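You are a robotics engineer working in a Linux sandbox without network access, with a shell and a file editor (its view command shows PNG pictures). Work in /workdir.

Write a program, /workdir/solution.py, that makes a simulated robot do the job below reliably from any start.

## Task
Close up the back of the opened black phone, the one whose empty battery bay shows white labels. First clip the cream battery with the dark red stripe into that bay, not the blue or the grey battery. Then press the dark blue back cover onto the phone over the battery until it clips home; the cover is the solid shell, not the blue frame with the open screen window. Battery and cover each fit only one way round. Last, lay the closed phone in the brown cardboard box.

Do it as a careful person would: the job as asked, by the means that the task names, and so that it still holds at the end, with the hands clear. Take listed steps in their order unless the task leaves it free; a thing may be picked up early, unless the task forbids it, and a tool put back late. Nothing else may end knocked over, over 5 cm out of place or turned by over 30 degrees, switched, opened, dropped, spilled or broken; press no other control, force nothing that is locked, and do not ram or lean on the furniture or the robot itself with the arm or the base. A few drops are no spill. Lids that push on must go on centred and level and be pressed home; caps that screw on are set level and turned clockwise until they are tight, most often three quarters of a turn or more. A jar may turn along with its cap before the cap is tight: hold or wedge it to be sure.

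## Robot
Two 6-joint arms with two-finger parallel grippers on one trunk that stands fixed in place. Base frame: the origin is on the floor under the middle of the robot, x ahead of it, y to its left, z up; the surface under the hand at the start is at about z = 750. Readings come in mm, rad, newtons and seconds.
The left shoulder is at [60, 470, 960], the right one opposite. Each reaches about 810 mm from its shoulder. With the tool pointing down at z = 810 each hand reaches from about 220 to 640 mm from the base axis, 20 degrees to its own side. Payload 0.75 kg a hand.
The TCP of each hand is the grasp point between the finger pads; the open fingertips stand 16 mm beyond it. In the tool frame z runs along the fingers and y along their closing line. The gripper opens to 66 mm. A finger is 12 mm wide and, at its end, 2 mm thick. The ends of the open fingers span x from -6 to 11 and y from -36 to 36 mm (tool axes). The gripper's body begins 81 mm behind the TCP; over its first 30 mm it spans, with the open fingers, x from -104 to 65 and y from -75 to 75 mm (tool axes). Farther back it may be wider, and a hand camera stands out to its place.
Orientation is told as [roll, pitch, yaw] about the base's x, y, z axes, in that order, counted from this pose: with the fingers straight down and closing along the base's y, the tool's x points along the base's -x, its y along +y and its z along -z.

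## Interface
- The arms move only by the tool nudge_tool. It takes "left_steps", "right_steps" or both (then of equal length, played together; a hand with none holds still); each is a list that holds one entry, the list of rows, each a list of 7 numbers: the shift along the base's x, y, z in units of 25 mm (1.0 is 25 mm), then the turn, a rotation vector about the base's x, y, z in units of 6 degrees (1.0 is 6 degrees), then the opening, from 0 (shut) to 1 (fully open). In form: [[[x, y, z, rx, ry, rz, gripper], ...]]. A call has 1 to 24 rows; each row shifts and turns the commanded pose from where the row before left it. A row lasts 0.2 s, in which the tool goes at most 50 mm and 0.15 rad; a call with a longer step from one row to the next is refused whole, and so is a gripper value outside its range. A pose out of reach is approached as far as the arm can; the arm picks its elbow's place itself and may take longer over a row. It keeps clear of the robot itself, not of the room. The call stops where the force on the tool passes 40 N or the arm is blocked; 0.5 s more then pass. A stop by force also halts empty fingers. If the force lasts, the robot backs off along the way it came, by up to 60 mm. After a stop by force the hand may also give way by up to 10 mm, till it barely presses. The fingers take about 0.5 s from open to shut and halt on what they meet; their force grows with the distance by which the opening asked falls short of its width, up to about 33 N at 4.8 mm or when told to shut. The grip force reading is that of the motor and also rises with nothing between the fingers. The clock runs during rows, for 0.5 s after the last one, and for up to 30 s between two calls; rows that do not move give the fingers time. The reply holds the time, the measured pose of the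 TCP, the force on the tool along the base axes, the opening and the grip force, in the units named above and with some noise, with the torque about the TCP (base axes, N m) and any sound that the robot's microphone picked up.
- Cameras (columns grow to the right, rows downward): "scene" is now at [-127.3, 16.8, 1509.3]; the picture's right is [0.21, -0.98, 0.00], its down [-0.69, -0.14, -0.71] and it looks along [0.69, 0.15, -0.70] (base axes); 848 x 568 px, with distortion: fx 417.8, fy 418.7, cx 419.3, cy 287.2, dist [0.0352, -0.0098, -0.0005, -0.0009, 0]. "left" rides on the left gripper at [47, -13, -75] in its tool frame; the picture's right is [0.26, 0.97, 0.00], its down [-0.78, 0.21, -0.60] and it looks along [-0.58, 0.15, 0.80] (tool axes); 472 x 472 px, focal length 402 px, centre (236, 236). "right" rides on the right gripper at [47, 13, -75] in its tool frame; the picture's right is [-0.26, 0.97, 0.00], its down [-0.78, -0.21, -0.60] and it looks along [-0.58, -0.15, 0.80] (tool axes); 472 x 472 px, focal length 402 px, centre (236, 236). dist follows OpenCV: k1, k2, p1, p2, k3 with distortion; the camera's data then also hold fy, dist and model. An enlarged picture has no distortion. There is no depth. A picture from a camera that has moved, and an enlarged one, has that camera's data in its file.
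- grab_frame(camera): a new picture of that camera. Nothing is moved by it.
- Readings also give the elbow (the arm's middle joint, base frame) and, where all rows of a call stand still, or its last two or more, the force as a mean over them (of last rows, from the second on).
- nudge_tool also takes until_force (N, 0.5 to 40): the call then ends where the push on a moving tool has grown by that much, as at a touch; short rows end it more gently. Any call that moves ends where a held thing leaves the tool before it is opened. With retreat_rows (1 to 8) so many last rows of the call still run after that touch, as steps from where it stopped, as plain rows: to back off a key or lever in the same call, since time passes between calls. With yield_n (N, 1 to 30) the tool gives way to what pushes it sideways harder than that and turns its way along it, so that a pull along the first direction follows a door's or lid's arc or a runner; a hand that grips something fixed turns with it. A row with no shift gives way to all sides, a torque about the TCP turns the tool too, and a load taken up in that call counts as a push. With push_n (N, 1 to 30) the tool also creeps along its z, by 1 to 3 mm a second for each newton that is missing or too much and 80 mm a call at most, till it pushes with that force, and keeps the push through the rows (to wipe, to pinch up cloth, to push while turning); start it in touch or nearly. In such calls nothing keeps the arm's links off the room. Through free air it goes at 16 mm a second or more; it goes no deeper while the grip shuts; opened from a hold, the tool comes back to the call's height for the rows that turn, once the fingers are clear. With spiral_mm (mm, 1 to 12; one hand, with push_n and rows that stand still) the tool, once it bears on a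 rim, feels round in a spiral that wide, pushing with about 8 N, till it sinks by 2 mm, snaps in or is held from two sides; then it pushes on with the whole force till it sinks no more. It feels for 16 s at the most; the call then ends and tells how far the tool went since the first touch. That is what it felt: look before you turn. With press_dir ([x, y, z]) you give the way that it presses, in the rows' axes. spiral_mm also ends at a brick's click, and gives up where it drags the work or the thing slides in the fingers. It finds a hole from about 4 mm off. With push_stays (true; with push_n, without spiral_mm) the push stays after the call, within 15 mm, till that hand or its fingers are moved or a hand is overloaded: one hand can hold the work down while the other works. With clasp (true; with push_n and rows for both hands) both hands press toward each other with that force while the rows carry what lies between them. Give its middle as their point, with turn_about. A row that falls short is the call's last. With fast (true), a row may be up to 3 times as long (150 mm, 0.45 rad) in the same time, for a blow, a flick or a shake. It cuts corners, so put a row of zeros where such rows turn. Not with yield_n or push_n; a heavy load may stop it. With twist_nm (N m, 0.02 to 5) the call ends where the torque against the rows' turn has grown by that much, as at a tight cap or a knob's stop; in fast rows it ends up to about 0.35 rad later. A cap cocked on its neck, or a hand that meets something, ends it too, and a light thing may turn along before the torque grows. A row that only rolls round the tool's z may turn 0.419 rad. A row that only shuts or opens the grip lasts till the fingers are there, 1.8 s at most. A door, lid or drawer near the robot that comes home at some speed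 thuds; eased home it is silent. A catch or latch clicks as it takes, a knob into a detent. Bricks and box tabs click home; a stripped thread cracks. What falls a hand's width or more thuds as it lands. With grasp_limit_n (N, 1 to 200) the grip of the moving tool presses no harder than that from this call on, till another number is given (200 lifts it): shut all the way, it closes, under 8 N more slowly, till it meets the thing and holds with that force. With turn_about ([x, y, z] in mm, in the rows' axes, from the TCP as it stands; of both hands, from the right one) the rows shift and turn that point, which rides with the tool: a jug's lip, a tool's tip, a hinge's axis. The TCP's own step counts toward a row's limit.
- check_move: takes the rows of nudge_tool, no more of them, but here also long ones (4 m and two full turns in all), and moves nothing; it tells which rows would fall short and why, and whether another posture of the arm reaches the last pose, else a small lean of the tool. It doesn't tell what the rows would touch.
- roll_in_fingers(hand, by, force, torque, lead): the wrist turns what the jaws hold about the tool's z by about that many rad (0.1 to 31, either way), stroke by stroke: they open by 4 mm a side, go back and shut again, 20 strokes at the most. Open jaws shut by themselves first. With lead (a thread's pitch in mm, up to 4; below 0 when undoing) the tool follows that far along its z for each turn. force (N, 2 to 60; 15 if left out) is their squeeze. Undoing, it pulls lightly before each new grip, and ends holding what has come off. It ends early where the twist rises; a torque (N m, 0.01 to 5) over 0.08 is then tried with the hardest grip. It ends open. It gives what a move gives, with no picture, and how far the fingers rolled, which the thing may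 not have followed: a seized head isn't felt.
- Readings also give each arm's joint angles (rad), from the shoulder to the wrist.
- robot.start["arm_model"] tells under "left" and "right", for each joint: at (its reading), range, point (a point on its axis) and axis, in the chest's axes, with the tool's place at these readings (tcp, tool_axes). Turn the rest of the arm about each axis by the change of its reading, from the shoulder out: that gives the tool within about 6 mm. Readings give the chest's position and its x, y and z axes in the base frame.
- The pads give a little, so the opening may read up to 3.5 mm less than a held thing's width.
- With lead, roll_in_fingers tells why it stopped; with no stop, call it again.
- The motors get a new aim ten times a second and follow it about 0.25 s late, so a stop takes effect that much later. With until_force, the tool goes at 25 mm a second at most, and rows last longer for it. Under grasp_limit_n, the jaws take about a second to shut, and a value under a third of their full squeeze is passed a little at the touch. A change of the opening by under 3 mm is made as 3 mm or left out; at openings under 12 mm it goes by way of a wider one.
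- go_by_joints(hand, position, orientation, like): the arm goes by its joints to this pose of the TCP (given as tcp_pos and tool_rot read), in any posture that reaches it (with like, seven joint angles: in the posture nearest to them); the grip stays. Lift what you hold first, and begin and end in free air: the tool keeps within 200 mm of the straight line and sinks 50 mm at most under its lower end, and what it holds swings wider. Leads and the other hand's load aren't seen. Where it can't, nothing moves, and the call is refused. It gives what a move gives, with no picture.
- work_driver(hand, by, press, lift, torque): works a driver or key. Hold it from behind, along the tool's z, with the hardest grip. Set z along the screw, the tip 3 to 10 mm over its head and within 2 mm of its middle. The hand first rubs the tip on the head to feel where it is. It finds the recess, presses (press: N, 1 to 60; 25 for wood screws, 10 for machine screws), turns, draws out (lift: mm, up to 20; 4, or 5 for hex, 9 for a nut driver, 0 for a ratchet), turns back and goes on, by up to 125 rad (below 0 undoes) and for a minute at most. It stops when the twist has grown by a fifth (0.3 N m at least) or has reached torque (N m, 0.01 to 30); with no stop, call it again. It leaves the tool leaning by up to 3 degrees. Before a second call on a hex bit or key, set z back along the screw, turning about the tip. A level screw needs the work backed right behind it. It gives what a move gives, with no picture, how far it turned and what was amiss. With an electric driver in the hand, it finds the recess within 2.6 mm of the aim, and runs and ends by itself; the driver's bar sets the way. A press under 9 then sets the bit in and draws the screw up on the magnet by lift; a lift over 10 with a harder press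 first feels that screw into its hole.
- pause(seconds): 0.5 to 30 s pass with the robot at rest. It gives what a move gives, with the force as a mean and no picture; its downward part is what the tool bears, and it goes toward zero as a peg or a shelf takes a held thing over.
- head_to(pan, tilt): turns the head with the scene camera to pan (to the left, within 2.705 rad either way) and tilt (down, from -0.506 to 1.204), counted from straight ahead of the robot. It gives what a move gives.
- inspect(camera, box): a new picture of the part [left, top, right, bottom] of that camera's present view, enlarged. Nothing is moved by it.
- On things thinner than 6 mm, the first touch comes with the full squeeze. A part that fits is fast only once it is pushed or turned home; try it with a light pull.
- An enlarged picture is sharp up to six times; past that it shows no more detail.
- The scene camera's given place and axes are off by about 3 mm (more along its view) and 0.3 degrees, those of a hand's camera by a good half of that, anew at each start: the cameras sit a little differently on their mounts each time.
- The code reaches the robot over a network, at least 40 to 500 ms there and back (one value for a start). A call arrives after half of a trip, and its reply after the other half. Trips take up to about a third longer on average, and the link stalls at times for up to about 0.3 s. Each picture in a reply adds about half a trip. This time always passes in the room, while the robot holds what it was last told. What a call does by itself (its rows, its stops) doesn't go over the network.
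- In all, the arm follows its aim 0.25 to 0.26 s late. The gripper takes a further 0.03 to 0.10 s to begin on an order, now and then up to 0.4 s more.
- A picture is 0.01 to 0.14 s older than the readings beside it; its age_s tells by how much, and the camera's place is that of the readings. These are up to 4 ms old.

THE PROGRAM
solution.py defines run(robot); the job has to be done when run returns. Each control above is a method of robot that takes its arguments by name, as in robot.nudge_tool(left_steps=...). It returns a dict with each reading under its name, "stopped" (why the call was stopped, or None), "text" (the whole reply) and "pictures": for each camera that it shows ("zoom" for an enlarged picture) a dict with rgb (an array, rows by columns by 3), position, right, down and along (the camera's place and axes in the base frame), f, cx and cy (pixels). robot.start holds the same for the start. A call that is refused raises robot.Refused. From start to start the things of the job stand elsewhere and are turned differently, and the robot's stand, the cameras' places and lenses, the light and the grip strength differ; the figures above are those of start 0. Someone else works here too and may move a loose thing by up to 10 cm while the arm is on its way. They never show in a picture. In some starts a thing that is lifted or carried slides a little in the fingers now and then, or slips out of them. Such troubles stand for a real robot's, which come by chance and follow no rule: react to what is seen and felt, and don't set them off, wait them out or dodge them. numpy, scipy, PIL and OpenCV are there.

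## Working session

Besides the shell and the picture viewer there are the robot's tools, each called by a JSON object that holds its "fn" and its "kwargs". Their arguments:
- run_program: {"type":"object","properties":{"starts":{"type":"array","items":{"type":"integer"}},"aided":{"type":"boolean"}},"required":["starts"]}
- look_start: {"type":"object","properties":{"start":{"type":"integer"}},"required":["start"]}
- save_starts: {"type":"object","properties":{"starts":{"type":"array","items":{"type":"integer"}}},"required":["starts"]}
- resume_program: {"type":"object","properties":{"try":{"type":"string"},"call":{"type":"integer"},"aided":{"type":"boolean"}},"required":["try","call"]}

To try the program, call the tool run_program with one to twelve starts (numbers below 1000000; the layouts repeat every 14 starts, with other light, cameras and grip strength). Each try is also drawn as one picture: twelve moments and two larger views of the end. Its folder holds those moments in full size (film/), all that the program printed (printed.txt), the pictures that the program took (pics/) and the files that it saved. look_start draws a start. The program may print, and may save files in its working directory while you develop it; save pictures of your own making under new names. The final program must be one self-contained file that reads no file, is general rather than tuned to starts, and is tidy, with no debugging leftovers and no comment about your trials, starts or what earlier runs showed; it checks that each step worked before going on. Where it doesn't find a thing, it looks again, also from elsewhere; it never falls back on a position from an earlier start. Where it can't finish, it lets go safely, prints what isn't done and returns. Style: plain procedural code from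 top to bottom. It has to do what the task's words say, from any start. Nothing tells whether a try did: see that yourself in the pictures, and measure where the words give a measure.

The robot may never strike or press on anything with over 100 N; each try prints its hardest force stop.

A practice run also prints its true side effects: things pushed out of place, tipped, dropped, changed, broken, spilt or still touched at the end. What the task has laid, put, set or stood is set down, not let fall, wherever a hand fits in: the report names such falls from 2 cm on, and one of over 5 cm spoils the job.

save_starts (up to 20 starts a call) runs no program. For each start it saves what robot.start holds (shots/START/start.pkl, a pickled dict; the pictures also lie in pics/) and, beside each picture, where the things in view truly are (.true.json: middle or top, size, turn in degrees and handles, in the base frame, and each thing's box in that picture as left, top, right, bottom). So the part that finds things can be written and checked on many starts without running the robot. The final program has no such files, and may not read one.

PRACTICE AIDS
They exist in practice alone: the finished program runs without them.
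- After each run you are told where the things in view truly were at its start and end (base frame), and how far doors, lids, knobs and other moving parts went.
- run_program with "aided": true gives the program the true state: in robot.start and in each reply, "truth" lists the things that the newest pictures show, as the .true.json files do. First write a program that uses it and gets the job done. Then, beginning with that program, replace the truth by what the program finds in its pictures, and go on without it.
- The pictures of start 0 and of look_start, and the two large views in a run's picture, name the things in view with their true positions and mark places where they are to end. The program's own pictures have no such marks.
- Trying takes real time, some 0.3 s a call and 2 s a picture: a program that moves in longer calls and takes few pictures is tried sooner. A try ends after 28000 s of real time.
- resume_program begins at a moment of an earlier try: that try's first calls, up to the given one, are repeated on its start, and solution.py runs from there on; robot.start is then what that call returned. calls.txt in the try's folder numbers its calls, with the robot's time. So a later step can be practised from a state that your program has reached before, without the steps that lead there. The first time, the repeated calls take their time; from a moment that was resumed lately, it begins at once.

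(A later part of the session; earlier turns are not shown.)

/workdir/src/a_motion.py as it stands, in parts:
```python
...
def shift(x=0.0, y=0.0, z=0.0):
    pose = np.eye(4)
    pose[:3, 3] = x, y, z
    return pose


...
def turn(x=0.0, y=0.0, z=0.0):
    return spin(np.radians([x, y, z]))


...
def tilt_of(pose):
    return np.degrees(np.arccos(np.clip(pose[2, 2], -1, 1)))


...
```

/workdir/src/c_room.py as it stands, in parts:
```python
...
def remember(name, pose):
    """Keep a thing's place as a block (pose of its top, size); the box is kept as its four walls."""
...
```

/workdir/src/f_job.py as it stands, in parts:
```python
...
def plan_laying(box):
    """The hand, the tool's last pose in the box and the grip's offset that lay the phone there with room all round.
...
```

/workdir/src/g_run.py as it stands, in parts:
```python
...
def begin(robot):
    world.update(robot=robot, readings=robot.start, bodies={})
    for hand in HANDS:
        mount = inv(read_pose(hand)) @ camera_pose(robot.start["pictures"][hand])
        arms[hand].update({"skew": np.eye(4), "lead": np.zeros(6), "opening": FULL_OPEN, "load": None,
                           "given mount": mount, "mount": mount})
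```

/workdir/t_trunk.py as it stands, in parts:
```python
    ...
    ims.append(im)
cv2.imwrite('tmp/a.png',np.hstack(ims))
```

```bash
cd /workdir && cut -c1-220 runs/064_start107/out.txt | head -70; echo ======; grep -n -A40 "STEP lay" runs/064_start109/out.txt | cut -c1-220; tail -75 runs/063_start109/calls.txt | cut -c1-160 | head -70
```

```text
   STEP find the things
   calibrated left 1.0
   calibrated right 1.0
  [0] #9 battery [334.9 -95.  809.1] rpy [-2.5  2.2 -0.9] body:0.74 cap:1.00 stripe:1.00 
  [1] #10 cover [348.9 151.  783.5] rpy [0.5 0.4 0.2] body:1.00 windows:0.99 
  [2] #11 box [559.2  -6.3 804.6] rpy [  0.4  -0.3 117.3] body:0.98 
KEPT step0 call 11
   STEP clip the battery into the phone
  [3] #12 battery [334.9 -95.  809.2] rpy [-2.   2.  -0.9] body:0.74 cap:1.00 stripe:1.00 
  [4] #13 phone [288.4  10.6 756.3] rpy [  -1.1    0.  -127.4] bay:1.00 body:1.00 label:1.00 plates:1.00 
   lay out phone right [270.    0.  760.5] rpy [  0.   0. -90.] [-3.2  0.  10.4]
  [5] #18 phone [289.9   4.1 758.1] rpy [   0.7   -0.7 -125.1] bay:1.00 body:1.00 label:1.00 plates:1.00 
  [6] #21 phone [290.5   5.7 759.1] rpy [   0.1    0.  -127.5] bay:1.00 body:1.00 label:1.00 plates:1.00 
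  [7] #23 phone [290.3   5.6 759. ] rpy [   0.1    0.1 -127.5] bay:1.00 body:1.00 label:1.00 plates:1.00 
  [8] #25 phone [290.1   5.8 759.1] rpy [   0.     0.  -127.5] bay:1.00 body:1.00 label:1.00 plates:1.00 
   miss [ 0.7 -0.7  0.5]
  [9] #28 phone [290.2   7.7 773.8] rpy [   0.2    0.1 -127.5] bay:1.00 body:1.00 label:1.00 plates:1.00 
   press [-1.5 -5.3  4.2] [271.2   0.4 769.3]
   press [ -8.1 -17.5   6.8] [271.2   0.3 768.9]
   press [-2.7 -9.3 11.8] [271.2   0.3 768.8]
  [10] #39 battery [334.2 -94.8 810.1] rpy [-2.8  2.4 -0.9] body:0.74 cap:1.00 stripe:1.00 
  [11] #40 phone [269.    2.2 756.8] rpy [ -1.   -0.1 -89.9] bay:1.00 body:1.00 label:1.00 plates:1.00 
  [12] #45 phone [272.6  -3.8 759.3] rpy [ -0.4  -0.7 -90.1] bay:1.00 body:1.00 label:1.00 plates:1.00 
  [13] #47 phone [272.8  -3.  759.9] rpy [  0.1   0.1 -89.9] bay:1.00 body:1.00 label:1.00 plates:1.00 
  [14] #49 phone [272.2  -2.8 759.6] rpy [  0.1   0.1 -89.8] bay:1.00 body:1.00 label:1.00 plates:1.00 
  [15] #51 phone [272.2  -2.9 759.6] rpy [  0.    0.1 -89.8] bay:0.89 body:1.00 label:1.00 plates:1.00 
  [16] #55 battery [ 355.7 -104.2  792.3] rpy [-2.   2.3  0.1] body:1.00 cap:1.00 stripe:1.00 
Trouble while trying to clip the battery into the phone: the battery has been moved
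   TRUTH phone[268, 0, 756] yaw -90 tilt 1 battery[350, -100, 788] yaw 0 tilt 0 cover[350, 150, 781] yaw 0 tilt 0
KEPT trouble call 56
  [17] #59 battery [335. -95. 809.] rpy [-2.4  2.1 -0.9] body:0.74 cap:1.00 stripe:1.00 
  [18] #60 phone [268.9   2.2 756.8] rpy [ -1.   -0.1 -89.9] bay:1.00 body:1.00 label:1.00 plates:1.00 
  [19] #65 phone [272.8  -3.  759.6] rpy [ -0.    0.  -89.9] bay:1.00 body:1.00 label:1.00 plates:1.00 
  [20] #67 phone [272.6  -3.2 759.8] rpy [  0.    0.  -89.9] bay:1.00 body:1.00 label:1.00 plates:1.00 
  [21] #69 phone [272.3  -3.  759.7] rpy [  0.    0.1 -89.8] bay:0.93 body:1.00 label:1.00 plates:1.00 
  [22] #71 phone [272.1  -2.8 759.8] rpy [  0.    0.1 -89.8] bay:0.93 body:1.00 label:1.00 plates:1.00 
  [23] #75 battery [ 355.4 -104.1  792.5] rpy [-1.7  2.   0.1] body:1.00 cap:1.00 stripe:1.00 
Trouble while trying to clip the battery into the phone: the battery has been moved
   TRUTH phone[268, 0, 756] yaw -90 tilt 1 battery[350, -100, 788] yaw 0 tilt 0 cover[350, 150, 781] yaw 0 tilt 0
KEPT trouble call 76
  [24] #79 battery [334.1 -94.8 810.3] rpy [-2.9  2.4 -0.9] body:0.74 cap:1.00 stripe:1.00 
  [25] #80 phone [268.9   2.2 756.8] rpy [ -1.   -0.1 -89.9] bay:1.00 body:1.00 label:1.00 plates:1.00 
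  [26] #85 phone [272.8  -3.1 759.6] rpy [  0.1   0.  -89.9] bay:1.00 body:1.00 label:1.00 plates:1.00 
  [27] #87 phone [272.7  -3.1 759.6] rpy [ -0.    0.  -89.9] bay:1.00 body:1.00 label:1.00 plates:1.00 
  [28] #89 phone [272.3  -2.8 759.5] rpy [ -0.    0.1 -89.9] bay:0.92 body:1.00 label:1.00 plates:1.00 
  [29] #91 phone [272.1  -2.9 759.5] rpy [ -0.    0.  -89.8] bay:0.94 body:1.00 label:1.00 plates:1.00 
  [30] #95 battery [ 355.7 -104.3  792.6] rpy [-2.1  2.5  0.1] body:1.00 cap:1.00 stripe:1.00 
Trouble while trying to clip the battery into the phone: the battery has been moved
   TRUTH phone[268, 0, 756] yaw -90 tilt 1 battery[350, -100, 788] yaw 0 tilt 0 cover[350, 150, 781] yaw 0 tilt 0
Not done: clip the battery into the phone
======
98:   STEP lay the phone in the box
99-  [53] #164 box [596.  -57.6 817.7] rpy [  0.   -2.8 158.5] body:0.99 
100-  [54] #165 closed phone [281.5 -36.8 768.1] rpy [  3.9   1.1 -90. ] body:0.99 windows:0.69 
101-  [55] #169 closed phone [293.3 -40.8 760. ] rpy [  2.1  -1.2 -90.3] body:0.95 windows:0.85 TRUE [286, -38] top 763 yaw -90 tilt 1
102-   laying right [ 16.    3.9 -39.3] rpy [ 0.  37.  90.1] 0 [0.539, 1.077, 0.872, 0.608, 0.829, 2.059]
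103-  [56] #172 closed phone [291.3 -41.3 761.1] rpy [  1.    0.3 -90.2] body:1.00 windows:1.00 
104-  [57] #175 closed phone [289.5 -41.7 760.7] rpy [  0.2   0.  -90.1] body:1.00 
105-  [58] #177 closed phone [289.1 -41.5 760.4] rpy [  0.3  -0.2 -90.1] body:1.00 windows:1.00 
106-  [59] #179 closed phone [289.  -41.4 760.6] rpy [  0.4  -0.3 -90.1] body:1.00 windows:1.00 
107-   miss [0.6 0.4 0.6]
108-  [60] #182 closed phone [289.4 -38.9 776.2] rpy [  0.8  -0.3 -89.8] body:1.00 windows:1.00 
109-  [61] #184 closed phone [556.1 -71.6 868.2] rpy [  -0.6   34.9 -112.1] body:0.91 windows:0.81 
110-  [62] #185 box [595.7 -57.6 818.1] rpy [  0.1  -2.9 158.5] body:0.98 
111-  [63] #189 closed phone [576.9 -56.7 812.2] rpy [   0.4   37.  -111. ] body:0.77 windows:0.73 
112-   down 40 slope 37.0 [-22.2 -11.9   4.3] [-2.8 -1.4 38.9]
113-  [64] #191 closed phone [580.3 -56.6 807.6] rpy [   0.4   37.2 -111.4] body:0.71 windows:0.64 
114-   down 33 slope 37.2 [-15.6 -10.1   4. ] [ 0.  -1.  33.9]
115-   BYSTANDER box for repaired phones # 192 [594. -57. 785. -21.] -> [589. -55. 784. -21.]
116-  [65] #193 closed phone [579.3 -55.  802. ] rpy [   0.5   38.  -110.6] body:0.53 windows:0.64 
117-   down 26 slope 38.0 [-17.9 -11.9   6. ] [-1.2  1.1 27.6]
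118-  [66] #195 closed phone [582.3 -53.1 804.3] rpy [   0.7   36.  -110.8] body:0.81 windows:0.27 
119-   down 19 slope 36.0 [-19.9  -9.9   7.8] [ 0.4  1.4 26. ]
120-  [67] #197 closed phone [583.9 -51.4 797.3] rpy [   0.9   25.3 -110.8] body:0.82 windows:0.17 
121-   down 12 slope 25.3 [-19.5  -9.9   8.8] [ 1.4  2.4 16.2]
122-  [68] #199 closed phone [582.3 -52.6 785.4] rpy [   0.3   11.2 -111.1] body:0.76 windows:0.00 
123-   down 5 slope 11.2 [8.3 5.7 8. ] [-1.8 -0.1  3.5]
124-  [69] #201 closed phone [586.4 -53.2 777.9] rpy [   0.2    2.1 -111.3] body:0.67 windows:0.15 
125-   down -2 slope 2.1 [-12.   -6.2   8.4] [ 1.4 -1.6 -4.8]
126-   BYSTANDER box for repaired phones # 202 [589. -55. 784. -21.] -> [592. -57. 783. -21.]
127-  [70] #204 closed phone [582.4 -57.3 765.9] rpy [   0.9   -0.3 -110.7] body:0.91 windows:1.00 
128-   lies [ 12.8   4.7 -44.1] rpy [ 0.9 -0.3 90.8]
129-KEPT step3 call 205
130-Done.
146 232.3 s nudge_tool
147 232.6 s grab_frame
148 234.9 s nudge_tool
149 237.2 s nudge_tool
150 238.8 s nudge_tool
151 240.7 s nudge_tool
152 242.5 s nudge_tool
153 244.3 s nudge_tool
154 246.1 s nudge_tool
155 247.5 s nudge_tool
156 249.1 s nudge_tool
157 250.7 s nudge_tool
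158 251.9 s nudge_tool
159 254.0 s nudge_tool
160 254.3 s grab_frame
161 256.2 s nudge_tool
162 260.1 s nudge_tool
163 260.3 s inspect
164 261.1 s inspect
165 266.1 s nudge_tool
166 271.8 s nudge_tool
167 273.3 s nudge_tool
168 273.6 s grab_frame
169 276.2 s nudge_tool
170 278.4 s nudge_tool
171 278.6 s grab_frame
172 280.4 s nudge_tool
173 280.7 s grab_frame
174 282.3 s nudge_tool
175 282.6 s grab_frame
176 284.7 s nudge_tool
177 286.4 s nudge_tool
178 286.7 s grab_frame
179 292.0 s nudge_tool
180 292.3 s grab_frame
181 293.6 s inspect
182 294.2 s grab_frame
183 300.3 s nudge_tool
184 302.6 s nudge_tool
185 304.4 s nudge_tool
186 306.2 s nudge_tool
187 308.1 s nudge_tool
188 309.5 s nudge_tool
189 310.9 s nudge_tool
190 312.5 s nudge_tool
191 314.3 s nudge_tool
192 319.6 s nudge_tool
193 319.9 s inspect
194 320.6 s inspect
195 323.5 s inspect
196 324.5 s inspect
197 327.2 s inspect
198 328.0 s inspect
199 330.6 s inspect
200 331.4 s inspect
201 334.1 s inspect
202 334.9 s inspect
203 337.6 s inspect
204 338.3 s inspect
205 341.1 s inspect
206 341.8 s inspect
207 344.5 s inspect
208 345.3 s inspect
209 348.0 s inspect
210 348.8 s inspect
211 351.7 s inspect
212 352.5 s inspect
213 355.7 s inspect
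214 356.4 s inspect
215 359.2 s inspect
```

```bash
cd /workdir && python3 - <<'E'
import cv2,numpy as np
d='runs/063_start109/pics/'
import glob
ims=[]
for n in (163,178,180,181,182,193):
    f=glob.glob(d+f'{n:03d}_*.png')[0]; im=cv2.imread(f); im=cv2.resize(im,(int(im.shape[1]*420/im.shape[0]),420)); im=im[:,:640]; im=np.pad(im,((0,0),(0,640-im.shape[1]),(0,0))); cv2.putText(im,f.split('/')[-1],(5,20),0,.7,(0,0,255),2); ims.append(im)
cv2.imwrite('tmp/a.png',np.vstack([np.hstack(ims[:3]),np.hstack(ims[3:])]))
E
ls runs/063_start109/film; sed -n '/^18[0-9] /p' runs/064_start109/trace.txt
```

```text
00_0s.png
01_20s.png
02_39s.png
03_68s.png
04_87s.png
05_110s.png
06_136s.png
07_170s.png
08_200s.png
09_251s.png
10_300s.png
11_368s.png
180 r n2 q[1.075, 0.726, 1.468, 0.956] p[290, -43, 770] F[0, -4, 5] o50.9 
181 r n4 q[1.075, 0.698, 1.463, 0.991] p[290, -42, 785] F[2, 3, -9] o50.9 
183 r n19 q[0.536, 0.799, 1.079, 0.888] p[553, -80, 873] F[-21, -12, 1] o50.9 
186 r n3 q[0.536, 0.845, 0.965, 0.934] p[566, -72, 883] F[-17, -10, 0] o50.9 
187 r n8 q[0.541, 0.96, 0.942, 0.853] p[571, -65, 825] F[-20, -13, 4] o50.9 
188 r n4 q[0.539, 0.981, 0.934, 0.84] p[574, -65, 816] F[-22, -12, 4] o50.9 Traceback (most recent call last):
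  File "<stdin>", line 6, in <module>
IndexError: list index out of range
```

View /workdir/tmp/a.png

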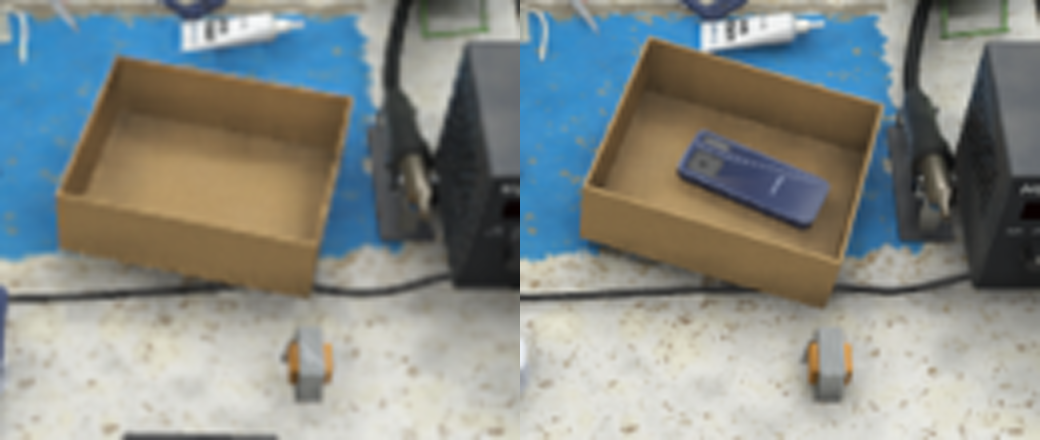

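```bash
cd /workdir && ls runs/063_start109/pics | grep png | tail -22 | tr '\n' ' '; python3 - <<'E'
import cv2,numpy as np
ims=[cv2.imread(f'/workdir/runs/063_start109/film/{n}.png') for n in ('09_251s','10_300s','11_368s')]
print(ims[0].shape)
cv2.imwrite('/workdir/tmp/a.png',np.hstack([cv2.resize(i[90:330,330:560],None,fx=2.5,fy=2.5,interpolation=cv2.INTER_CUBIC) for i in ims]))
E
```

```text
234_zoom.png 235_zoom.png 236_zoom.png 237_zoom.png 238_zoom.png 240_zoom.png 241_zoom.png 242_zoom.png 243_zoom.png 244_zoom.png 245_zoom.png 246_zoom.png 247_zoom.png 248_zoom.png 249_zoom.png 251_zoom.png 252_zoom.png 253_zoom.png 254_zoom.png 255_zoom.png 256_zoom.png 257_zoom.png (400, 640, 3)
```

View /workdir/tmp/a.png

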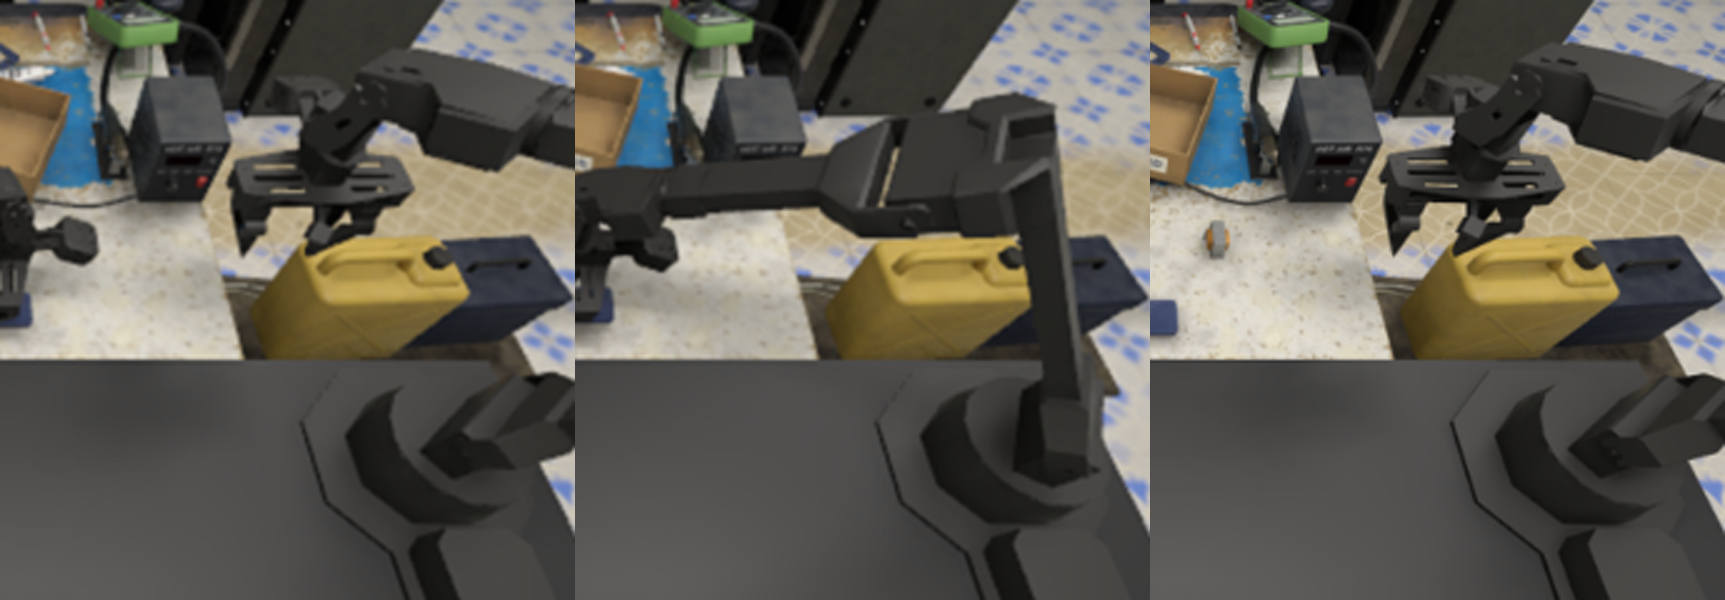

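```bash
cd /workdir && ls runs/063_start109/pics | grep png | tail -62 | head -34 | tr '\n' ' '
```

```text
096_right.png 098_right.png 099_right.png 108_right.png 121_right.png 124_zoom.png 126_zoom.png 132_left.png 134_left.png 136_left.png 139_left.png 145_left.png 148_left.png 150_left.png 152_left.png 156_left.png 158_left.png 159_left.png 162_left.png 163_left.png 165_left.png 166_left.png 176_left.png 191_left.png 194_zoom.png 195_zoom.png 200_right.png 203_right.png 206_right.png 208_right.png 211_right.png 213_right.png 214_zoom.png 215_right.png 
```

```bash
cd /workdir && python3 - <<'E'
import cv2,numpy as np,glob,json
d='runs/063_start109/pics/'
ims=[]
for n in (194,211,213,214,215,226):
    g=glob.glob(d+f'{n:03d}_*.png')
    if not g: g=[sorted(glob.glob(d+'2[23]*_zoom.png'))[0]]
    f=g[0]; im=cv2.imread(f); im=cv2.resize(im,(int(im.shape[1]*420/im.shape[0]),420)); im=im[:,:640]; im=np.pad(im,((0,0),(0,640-im.shape[1]),(0,0))); cv2.putText(im,f.split('/')[-1],(5,20),0,.7,(0,0,255),2); ims.append(im)
cv2.imwrite('tmp/a.png',np.vstack([np.hstack(ims[:3]),np.hstack(ims[3:])]))
E
```

```text
(no output)
```

View /workdir/tmp/a.png

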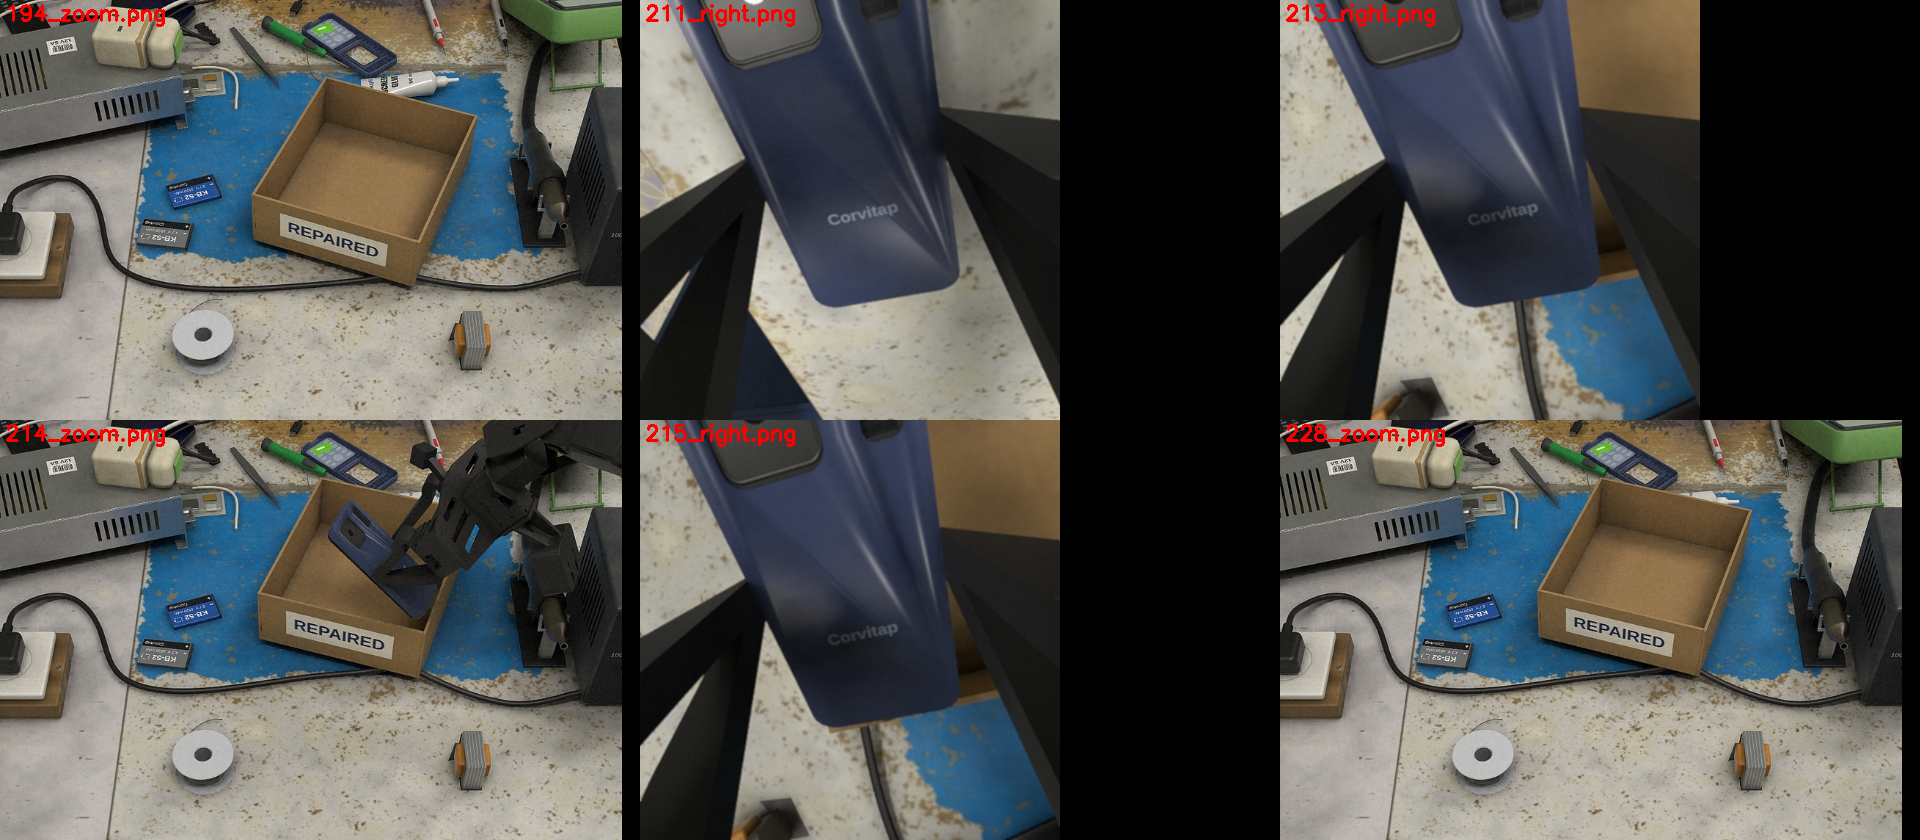

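```bash
cd /workdir && python3 - <<'E'
import glob,re,numpy as np
rows={}
box=[]
for f in sorted(glob.glob('runs/0[3-6]*/out.txt')):
    t=open(f).read()
    if 'STEP find' not in t: continue
    s=f.split('start')[1].split('/')[0]
    first=t.split('STEP clip')[0]
    for name in ('battery','cover','box'):
        m=re.findall(r'#\d+ '+name+r' \[(.*?)\] rpy \[(.*?)\] (.*)',first)
        if m:
            p,r,sh=m[-1]; sh={k:float(v) for k,v in re.findall(r'(\w+):([\d.]+)',sh)}
            rows.setdefault(name,{})[s]=(float(p.split()[2]),np.average(list(sh.values()),weights=[1+(k=='body') for k in sh]),sh['body'],np.hypot(*map(float,r.split()[:2])))
    if 'laying' in t:
        for part in t.split('   laying')[1:]:
            m=re.findall(r'#\d+ box \[(.*?)\] rpy \[(.*?)\] body:([\d.]+)',part.split('Trouble')[0])
            if m: box.append((float(m[0][2]),f[5:-8]))
for name,true in (('battery',790.5),('cover',784.5)):
    v=sorted(rows[name].items(),key=lambda e:-abs(e[1][0]-true))
    print(name,len(v),' '.join(f'{s}:{z-true:+.0f}/m{m:.2f}/b{b:.2f}' for s,(z,m,b,t) in v[:14]))
    v=sorted(rows[name].items(),key=lambda e:e[1][1])
    print('  low merit',' '.join(f'{s}:{z-true:+.0f}/m{m:.2f}' for s,(z,m,b,t) in v[:14]))
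print('box tilt',sorted(round(v[3],1) for v in rows['box'].values()))
print('box z',sorted(round(v[0]) for v in rows['box'].values()))
print(len(box),sorted(box)[:8])
E
```

```text
battery 58 107:+19/m0.87/b0.74 82:+17/m0.96/b0.96 25:-16/m0.86/b0.74 3:+15/m0.97/b0.94 69:+14/m0.98/b1.00 60:+13/m0.96/b0.96 35:+12/m0.93/b0.90 58:+12/m0.96/b0.91 21:+11/m0.89/b0.83 73:+10/m0.93/b0.91 83:+10/m0.98/b1.00 88:+10/m0.94/b0.93 41:+10/m0.97/b0.98 49:+10/m0.94/b0.88
  low merit 47:-6/m0.84 81:-1/m0.84 22:+10/m0.86 25:-16/m0.86 50:+0/m0.86 67:+0/m0.86 5:+2/m0.87 53:+0/m0.87 107:+19/m0.87 75:+4/m0.88 64:-3/m0.89 23:+5/m0.89 12:+1/m0.89 21:+11/m0.89
cover 58 33:+17/m0.99/b0.99 78:+13/m0.99/b0.99 21:+12/m1.00/b1.00 75:+11/m0.99/b0.99 67:+11/m0.99/b0.98 60:+10/m1.00/b1.00 58:+10/m1.00/b1.00 8:+8/m0.99/b0.99 24:+8/m1.00/b1.00 22:+8/m0.98/b0.97 3:+8/m1.00/b1.00 73:+8/m0.99/b0.99 62:-7/m1.00/b1.00 47:+7/m0.99/b0.99
  low merit 68:+6/m0.98 22:+8/m0.98 74:-0/m0.98 67:+11/m0.99 63:-3/m0.99 64:+7/m0.99 73:+8/m0.99 75:+11/m0.99 1:+2/m0.99 5:+1/m0.99 8:+8/m0.99 25:+1/m0.99 28:+5/m0.99 33:+17/m0.99
box tilt [np.float64(0.1), np.float64(0.1), np.float64(0.1), np.float64(0.1), np.float64(0.1), np.float64(0.1), np.float64(0.1), np.float64(0.2), np.float64(0.2), np.float64(0.2), np.float64(0.2), np.float64(0.2), np.float64(0.2), np.float64(0.2), np.float64(0.3), np.float64(0.3), np.float64(0.3), np.float64(0.3), np.float64(0.3), np.float64(0.3), np.float64(0.3), np.float64(0.3), np.float64(0.3), np.float64(0.3), np.float64(0.3), np.float64(0.3), np.float64(0.3), np.float64(0.4), np.float64(0.4), np.float64(0.4), np.float64(0.4), np.float64(0.4), np.float64(0.4), np.float64(0.4), np.float64(0.5), np.float64(0.5), np.float64(0.5), np.float64(0.5), np.float64(0.6), np.float64(0.6), np.float64(0.7), np.float64(0.7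), np.float64(0.7), np.float64(0.8), np.float64(1.8), np.float64(2.7), np.float64(2.8), np.float64(2.8), np.float64(2.9), np.float64(2.9), np.float64(3.0), np.float64(3.0), np.float64(3.1), np.float64(3.1), np.float64(3.2), np.float64(3.3), np.float64(3.6), np.float64(3.7)]
box z [801, 802, 803, 803, 805, 805, 805, 806, 806, 806, 807, 807, 807, 808, 809, 809, 809, 809, 810, 810, 810, 810, 810, 810, 810, 811, 811, 811, 811, 812, 812, 812, 812, 812, 812, 812, 812, 812, 813, 813, 813, 813, 813, 813, 814, 814, 814, 814, 814, 815, 815, 816, 817, 817, 818, 818, 819, 821]
70 [(0.6, '048_start47'), (0.82, '049_start60'), (0.84, '038_start21'), (0.85, '054_start63'), (0.85, '054_start63'), (0.87, '054_start63'), (0.87, '054_start63'), (0.87, '054_start63')]
```

```bash
cd /workdir && ls shots | head -20 | tr '\n' ' '; sed -n 1,60p mock.py; python3 - <<'E'
import glob,re,numpy as np
rows={}
for f in sorted(glob.glob('/workdir/runs/0[3-6]*/out.txt')):
    t=open(f).read()
    if 'STEP find' not in t: continue
    s=int(f.split('start')[1].split('/')[0])
    m=re.findall(r'#\d+ box \[(.*?)\] rpy \[(.*?)\]',t.split('STEP clip')[0])
    if m: rows.setdefault(s%14,{})[s]=np.r_[list(map(float,m[-1][0].split())),list(map(float,m[-1][1].split()))]
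D=[]
for k,v in sorted(rows.items()):
    a=np.array(list(v.values())); print(k,len(a),a.mean(0).round(1),a[:,:3].std(0).round(1)); D+=list(a[:,:3]-a[:,:3].mean(0))
D=np.array(D); print('slope x/z',np.polyfit(D[:,2],D[:,0],1),np.corrcoef(D[:,2],D[:,0])[0,1],D.std(0))
E
```

```text
0 1 10 11 12 13 2 3 4 5 6 7 8 9 """python3 mock.py layout [thing x y yaw roll pitch]  : offline smoke test of solution logic with perfect vision"""
import sys,glob,json,pickle,types,numpy as np,time
src=''.join(open(f).read() for f in sorted(glob.glob('/workdir/src/[a-z]_*.py')))
def trial(layout,over=None,verbose=False):
    G={}; exec(src,G); g=types.SimpleNamespace(**G); shift,turn,inv,norm=g.shift,g.turn,g.inv,g.norm
    start=pickle.load(open(f'shots/{layout}/start.pkl','rb')); T={}
    for f in glob.glob(f'shots/{layout}/pics/*.true.json'):
        j=json.load(open(f))
        for t in (j if isinstance(j,list) else j.get('things',j.get('truth'))):
            if 'centre' in t: T[t['name']]=t
    T.setdefault('box for repaired phones',{'centre':[581,-29,780],'yaw':102})
    P={k:shift(*T[n]['centre'][:2],z)@turn(z=T[n]['yaw']-90) for k,n,z in (('phone','opened keypad phone',760.5),('battery','cream phone battery',790),('cover','phone back cover',784),('box','box for repaired phones',810))}
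    S={'held':None,'clip':set(),'calls':0,'minelbow':9,'log':[]}
    def flat(n,p):
        f=g.upper_face(n,p) if p[2,2]<-0.7 else np.eye(4); q=g.level(p@f); q[2,3]=750+g.size_of(n)[2]; return q@inv(f)
    def key(name): return 'cover' if name=='closed phone' else name.split()[-1]
    class R:
        class Refused(Exception): pass
        def __init__(s):
            s.start=start; s.q={h:np.array(start[h+'_joint angles'])[g.JOINTS] for h in g.HANDS}; s.c={h:s.q[h].copy() for h in g.HANDS}; s.o={h:66. for h in g.HANDS}
        def tool(s,h): return g.forward(h,s.q[h])[0]
        def rep(s,**k):
            r={'stopped':None,**k}; S['calls']+=1
            for h in g.HANDS:
                t=s.tool(h); r[h+'_tcp_pos']=t[:3,3]; r[h+'_tool_rot']=g.Rotation.from_matrix((t@g.DOWN)[:3,:3]).as_euler('xyz'); r[h+'_opening']=s.o[h]
                r[h+'_joint angles']=np.insert(s.q[h],2,0); r[h+'_contact_force']=[0,0,30.]; r[h+'_elbow']=[140,400*g.SIDE[h],1240]
            return r
        def pic(s,c):
            p=dict(start['pictures'][c])
            if c!='scene':
                m=s.tool(c)@g.arms[c]['given mount']; p.update(position=m[:3,3],right=m[:3,0],down=m[:3,1],along=m[:3,2])
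            return p
        def grab_frame(s,camera): return s.rep(pictures={camera:s.pic(camera)})
        def inspect(s,camera,box): return s.rep(pictures={'zoom':s.pic('scene')})
        def check_move(s,**k): return {'text':'every row is in reach'}
        def head_to(s,**k): return s.rep()
        def nudge_tool(s,**k):
            h='left' if 'left_steps' in k else 'right'; heard=''
            for row in k[h+'_steps'][0]:
                assert norm(row[:3])<=2.001 and norm(row[3:6])*np.pi/30<=0.1501 and 0<=row[6]<=1,row
                c=g.forward(h,s.c[h])[0]; c=g.placed(c[:3,3]+25*np.array(row[:3]),g.turn(*6*np.array(row[3:6]))@c)
                q=g.solve(h,c,s.c[h]); assert q is not None,'IK'
                s.c[h]=q; w=g.friction(h,q); s.q[h]=np.clip(s.q[h],q-w,q+w); t=s.tool(h); S['minelbow']=min(S['minelbow'],s.q[h][2])
                if S['held'] and S['held'][0]==h:
                    for n,rel in S['held'][1].items(): P[n]=t@rel
                    if 'cover' in S['clip'] and P['cover'][0,3]>440 and g.lowest('closed phone',P['cover'])<752:
                        new=g.level(P['cover'])@inv(P['cover'])
                        for n in S['held'][1]: P[n]=new@P[n]; S['held'][1][n]=inv(t)@P[n]
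                    if row[6]>0:
                        n=S['held'][2]; new=g.level(P[n])
                        if n!='phone' and 'cover' not in S['clip'] and norm((P['phone']@g.PARTS[n]['home']-new)[:2,3])<10: new=P['phone']@g.PARTS[n]['home']
                        elif 'cover' in S['clip']: new[2,3]=762
                        else: new=flat(n,P[n])
                        d=new@inv(P[n])
                        for m in S['held'][1]: P[m]=d@P[m]
                        S['held']=None
                    else: continue
                s.o[h]=66*row[6]
                if row[6]==0 and g.arms[h]['load']:
                    n=key(g.arms[h]['load']); group={n}|(S['clip']|{'phone'} if n=='phone' or n in S['clip'] else set())
0 4 [ 5.492e+02  4.390e+01  8.112e+02 -0.000e+00 -1.000e-01 -1.307e+02] [5.8 1.6 1.1]
1 5 [ 6.160e+02  8.270e+01  8.079e+02 -2.000e-01 -1.000e-01 -5.390e+01] [2.9 2.6 3.3]
2 3 [ 5.559e+02 -4.380e+01  8.123e+02  1.000e-01  2.000e-01  5.010e+01] [0.9 2.3 2.7]
3 4 [582.8 -25.3 810.4   0.    0.   12.3] [3.6 4.8 4.5]
4 3 [ 5.290e+02 -3.160e+01  8.131e+02 -6.000e-01 -4.000e-01 -4.430e+01] [4.  2.  1.5]
5 5 [ 5.361e+02 -6.510e+01  8.117e+02  1.000e-01 -2.000e-01  1.270e+01] [4.7 1.9 5.3]
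6 2 [ 5.770e+02 -2.400e+01  8.046e+02 -2.000e-01 -0.000e+00  1.280e+01] [1.8 0.1 3.2]
7 5 [ 5.536e+02  1.030e+01  8.111e+02  1.000e-01 -3.000e-01  1.767e+02] [1.3 3.2 3.6]
8 5 [573.5 -37.6 813.3   0.    0.  101.9] [3.2 2.8 2.1]
9 4 [ 5.574e+02 -6.800e+00  8.061e+02  3.000e-01 -1.000e-01  1.172e+02] [1.9 1.6 2.9]
10 3 [ 5.467e+02  3.690e+01  8.111e+02  0.000e+00 -2.000e-01 -1.196e+02] [2.6 1.7 2.8]
11 5 [ 5.946e+02 -5.720e+01  8.146e+02  1.000e-01 -1.700e+00  1.227e+02] [1.3 3.8 3.2]
12 4 [ 5.358e+02 -4.400e+00  8.090e+02 -3.000e-01  0.000e+00 -3.910e+01] [4.6 1.8 3.8]
13 6 [ 5.071e+02  1.090e+01  8.124e+02 -9.000e-01 -1.000e-01 -2.750e+01] [1.8 3.7 3.5]
slope x/z [2.30384930e-01 2.06423666e-14] 0.23936100574693991 [3.22914752 2.80694592 3.35495902]
```

```bash
cd /workdir && sed -n 60,120p mock.py | cut -c1-260; cat > /tmp/feas.py <<'E'
import sys,glob,pickle,types,numpy as np
from multiprocessing import Pool
src=''.join(open(f).read() for f in sorted(glob.glob('/workdir/src/[a-z]_*.py')))
G={}; exec(src,G); g=types.SimpleNamespace(**G)
start=pickle.load(open('/workdir/shots/11/start.pkl','rb'))
g.begin(types.SimpleNamespace(start=start))
def one(a):
    x,y,yaw=a
    box=g.shift(x,y,810)@g.turn(z=yaw); g.remember('box',box)
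    try:
        h,t,o=g.plan_laying(box); return h[0]+str(int(round(g.tilt_of(t@g.DOWN))))
    except g.Trouble: return '--'
if __name__=='__main__':
    with Pool(8) as p:
        for y in (-130,-60,0,60,130):
            print('y',y)
            for x in (560,590,610,630,660,690):
                print('  x',x,' '.join(f'{r:>4}' for r in p.map(one,[(x,y,w) for w in range(0,180,20)])))
E
nproc; time OMP_NUM_THREADS=1 python3 /tmp/feas.py
```

```text
                    n=key(g.arms[h]['load']); group={n}|(S['clip']|{'phone'} if n=='phone' or n in S['clip'] else set())
                    S['held']=(h,{m:inv(t)@P[m] for m in group},n); s.o[h]=g.arms[h]['width']-1
                for n in ('battery','cover'):
                    if abs(s.o[h]-14)<1 and n not in S['clip'] and norm((P['phone']@g.PARTS[n]['home']-P[n])[:3,3])<1 and norm(t[:3,3]-P[n][:3,3])<21: S['clip'].add(n); heard='snap'
            return s.rep(heard=heard)
    def spot(v,n,area):
        if over and n==over[0] and not S.get('done') and 'box end 1' in g.world['bodies']:
            S['done']=1; p=shift(*over[1:3],0)@turn(z=over[3])@turn(y=over[5])@turn(x=over[4]); P[n]=shift(z=750-g.lowest(n,p))@p
            P['phone'],old=shift(280,-30,760.5)@turn(z=-90),P['phone']; g.remember('phone',P['phone'])
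            if 'battery' in S['clip']: P['battery']=P['phone']@inv(old)@P['battery']
        p=P[key(n)]
        if n=='battery' and g.tilt_of(p)>40: return None
        return p.copy() if np.all(abs(p[:2,3]-area[0])<area[1]) else None
    def shove(h,st,stride):
        _shove(h,st,stride); n=over[0]; P[n]=flat(n,shift(*stride)@P[n])
    _shove=G['shove']
    G.update(note_spool=lambda v:None,press=lambda h,m:g.play(h,g.still_rows(h,1)),spot=spot,shove=shove,locate=lambda v,n,*a:(P[key(n)].copy(),{'body':1}),fit=lambda v,n,*a:(P[key(n)].copy(),{'body':1}),calibrate=lambda h:True,
      has_colours=lambda v,n,p:n!='battery' or (p[:3,2]@P[n][:3,2]>0 and g.apply(inv(p),v['pose'][:3,3])[2]>0),
      log=lambda *a:S['log'].append(' '.join(map(str,a))),note=lambda *a,**k:None,keep=lambda *a,**k:None,truth=lambda *a:'',true_pose=lambda n:'',off_plan=lambda *a:'',
      desc=lambda p:str(np.r_[p[:3,3],g.yaw_of(p)].round().astype(int)),ATTEMPTS=2,print=lambda *a:S['log'].append('!! '+' '.join(map(str,a))))
    G['run'](R())
    L=[l[:110] for l in S['log'] if verbose or l.startswith(("!!","swing","push","lay out"))]
    print(layout,over or '',S['calls'],'elbow',round(S['minelbow'],2),' | '.join(L).replace('  ',' '),flush=True)
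if __name__=='__main__':
    np.set_printoptions(suppress=True,precision=1)
    for a in sys.argv[1:]:
        v=a.split(','); trial(int(v[0]),(v[1],*map(float,v[2:])) if len(v)>1 else None)
2
y -130
  x 560  r10  r10  r13  r10  r10  r13  r13  r13  r10
  x 590  r16  r10  r13  r13  r25  r19  r19  r16  r25
  x 610  r28  r13  r16  r16  r28  r25  r22  r25  r28
  x 630  r31  r28  r22  r28  r28  r28  r25  r28  r31
  x 660  r31  r28  r31  r34  r40  r31  r34  r34  r43
  x 690  r43  r40  r40  r43   --  r43  r43  r40   --
y -60
  x 560  r28  r19  r19  r22  r28  r25  r25  r25  r28
  x 590  r31  r28  r28  r28  r34  r28  r28  r28  r31
  x 610  r34  r28  r31  r28  r40  r31  r31  r31  r34
  x 630  r40  r34  r34  r40   --  r37  r34  r37  r40
  x 660   --  r43  r40  r43   --   --  r43  r43   --
  x 690   --   --   --   --   --   --   --   --   --
y 0
  x 560  l37  r34  r31  l31  l34  r34  l31  l31  l34
  x 590   --  r34  r37  l37  l43  r43  l37  l37  l34
  x 610   --  r43  r40  l43   --   --  r43  l40  l43
  x 630   --   --   --   --   --   --   --   --   --
  x 660   --   --   --   --   --   --   --   --   --
  x 690   --   --   --   --   --   --   --   --   --
y 60
  x 560  l28  l28  l25  l25  l25  l28  l22  l19  l19
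  x 590  l31  l31  l28  l28  l28  l34  l28  l28  l28
  x 610  l34  l34  l31  l31  l31  l40  l28  l31  l28
  x 630  l40  l40  l37  l34  l37   --  l40  l34  l34
  x 660   --   --  l43  l43   --   --  l43  l40  l43
  x 690   --   --   --   --   --   --   --   --   --
y 130
  x 560  l10  l10  l13  l13  l13  l10  l10  l13  l10
  x 590  l16  l25  l16  l19  l19  l25  l13  l13  l10
  x 610  l28  l28  l25  l22  l25  l28  l16  l16  l13
  x 630  l31  l31  l28  l25  l28  l28  l28  l22  l28
  x 660  l31  l43  l34  l34  l31  l40  l34  l31  l28
  x 690  l43   --  l40  l43  l43   --  l43  l40  l40
real	7m30.333s
user	13m7.831s
sys	0m29.588s
```

```bash
cd /workdir && ls runs/063_start100/pics | grep png | tail -36 | tr '\n' ' '; grep -n -B6 -A12 "box .*body:0.60" runs/048_start47/out.txt | cut -c1-170; python3 - <<'E'
import cv2,numpy as np,glob,json
d='runs/063_start100/pics/'
fs=sorted(glob.glob(d+'*.png'))[-30:-6]
ims=[]
for f in fs:
    im=cv2.imread(f); im=cv2.resize(im,(300,260)); cv2.putText(im,f.split('/')[-1],(5,20),0,.6,(0,0,255),2); ims.append(im)
cv2.imwrite('tmp/a.png',np.vstack([np.hstack(ims[i:i+6]) for i in range(0,24,6)]))
E
```

```text
204_zoom.png 210_left.png 212_left.png 215_left.png 217_left.png 222_left.png 226_left.png 228_left.png 230_left.png 233_left.png 235_left.png 236_left.png 239_left.png 240_left.png 242_left.png 243_left.png 253_left.png 268_left.png 271_zoom.png 272_zoom.png 277_right.png 280_right.png 282_right.png 284_right.png 288_right.png 290_right.png 291_zoom.png 297_right.png 299_right.png 301_right.png 304_right.png 306_right.png 310_right.png 314_zoom.png 315_zoom.png 316_zoom.png 114-  [62] #181 closed phone [284.9 -30.9 763.3] rpy [ -0.3   0.9 -89.8] body:1.00 windows:0.81 
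115-  [63] #183 closed phone [284.5 -31.2 763.5] rpy [ -0.3   0.9 -89.8] body:0.99 windows:0.84 
116-  [64] #185 closed phone [284.3 -31.4 763.1] rpy [ -0.3   1.  -89.8] body:0.99 windows:0.81 
117-   miss [-0.4  0.6  0.2]
118-  [65] #188 closed phone [283.1 -29.8 779.1] rpy [ -0.2   1.3 -89.7] body:1.00 windows:0.82 
119-  [66] #190 closed phone [517.1 -88.2 850.7] rpy [ -0.2 -21.1  -0.3] body:1.00 windows:1.00 
120:  [67] #191 box [541.2 -64.  810.4] rpy [ -0.3   0.2 -95.2] body:0.60 
121-  [68] #195 closed phone [538.  -73.3 793.7] rpy [  0.5 -24.5  -0.7] body:1.00 windows:1.00 
122-   down 29 slope 24.8 [-16.8 -17.    3.1] [-0.4 -0.5 29.4] [0.93, 1.013]
123-  [69] #197 closed phone [539.4 -72.  788.4] rpy [  0.6 -24.5  -1.1] body:1.00 windows:0.95 
124-   down 22 slope 24.9 [-15.1 -17.5   6.4] [ 1.   1.  24.1] [0.947, 0.999]
125-  [70] #199 closed phone [538.8 -72.7 782.2] rpy [  0.5 -17.   -0.6] body:1.00 windows:0.99 
126-   down 15 slope 17.4 [6.3 6.2 7.1] [ 0.2  0.3 17.3] [0.949, 1.023]
127-  [71] #201 closed phone [540.3 -73.  777.2] rpy [  0.4 -12.   -1.1] body:1.00 windows:0.89 
128-   down 8 slope 12.4 [-13.6 -14.3   6.8] [ 1.2 -0.1 12.9] [0.966, 1.002]
129-  [72] #203 closed phone [541.8 -73.6 767.5] rpy [ 0.5 -1.7 -1.3] body:1.00 windows:0.85 
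130-   down 1 slope 2.0 [ 8.3  6.8 10. ] [ 2.4 -0.4  2.3] [0.988, 0.995]
131-  [73] #206 closed phone [542.2 -73.8 767.7] rpy [-0.5 -0.8 -1.3] body:0.97 windows:0.88 
132-   lies [  9.7   2.1 -42.7] rpy [-0.7 -1.1 93.9]
```

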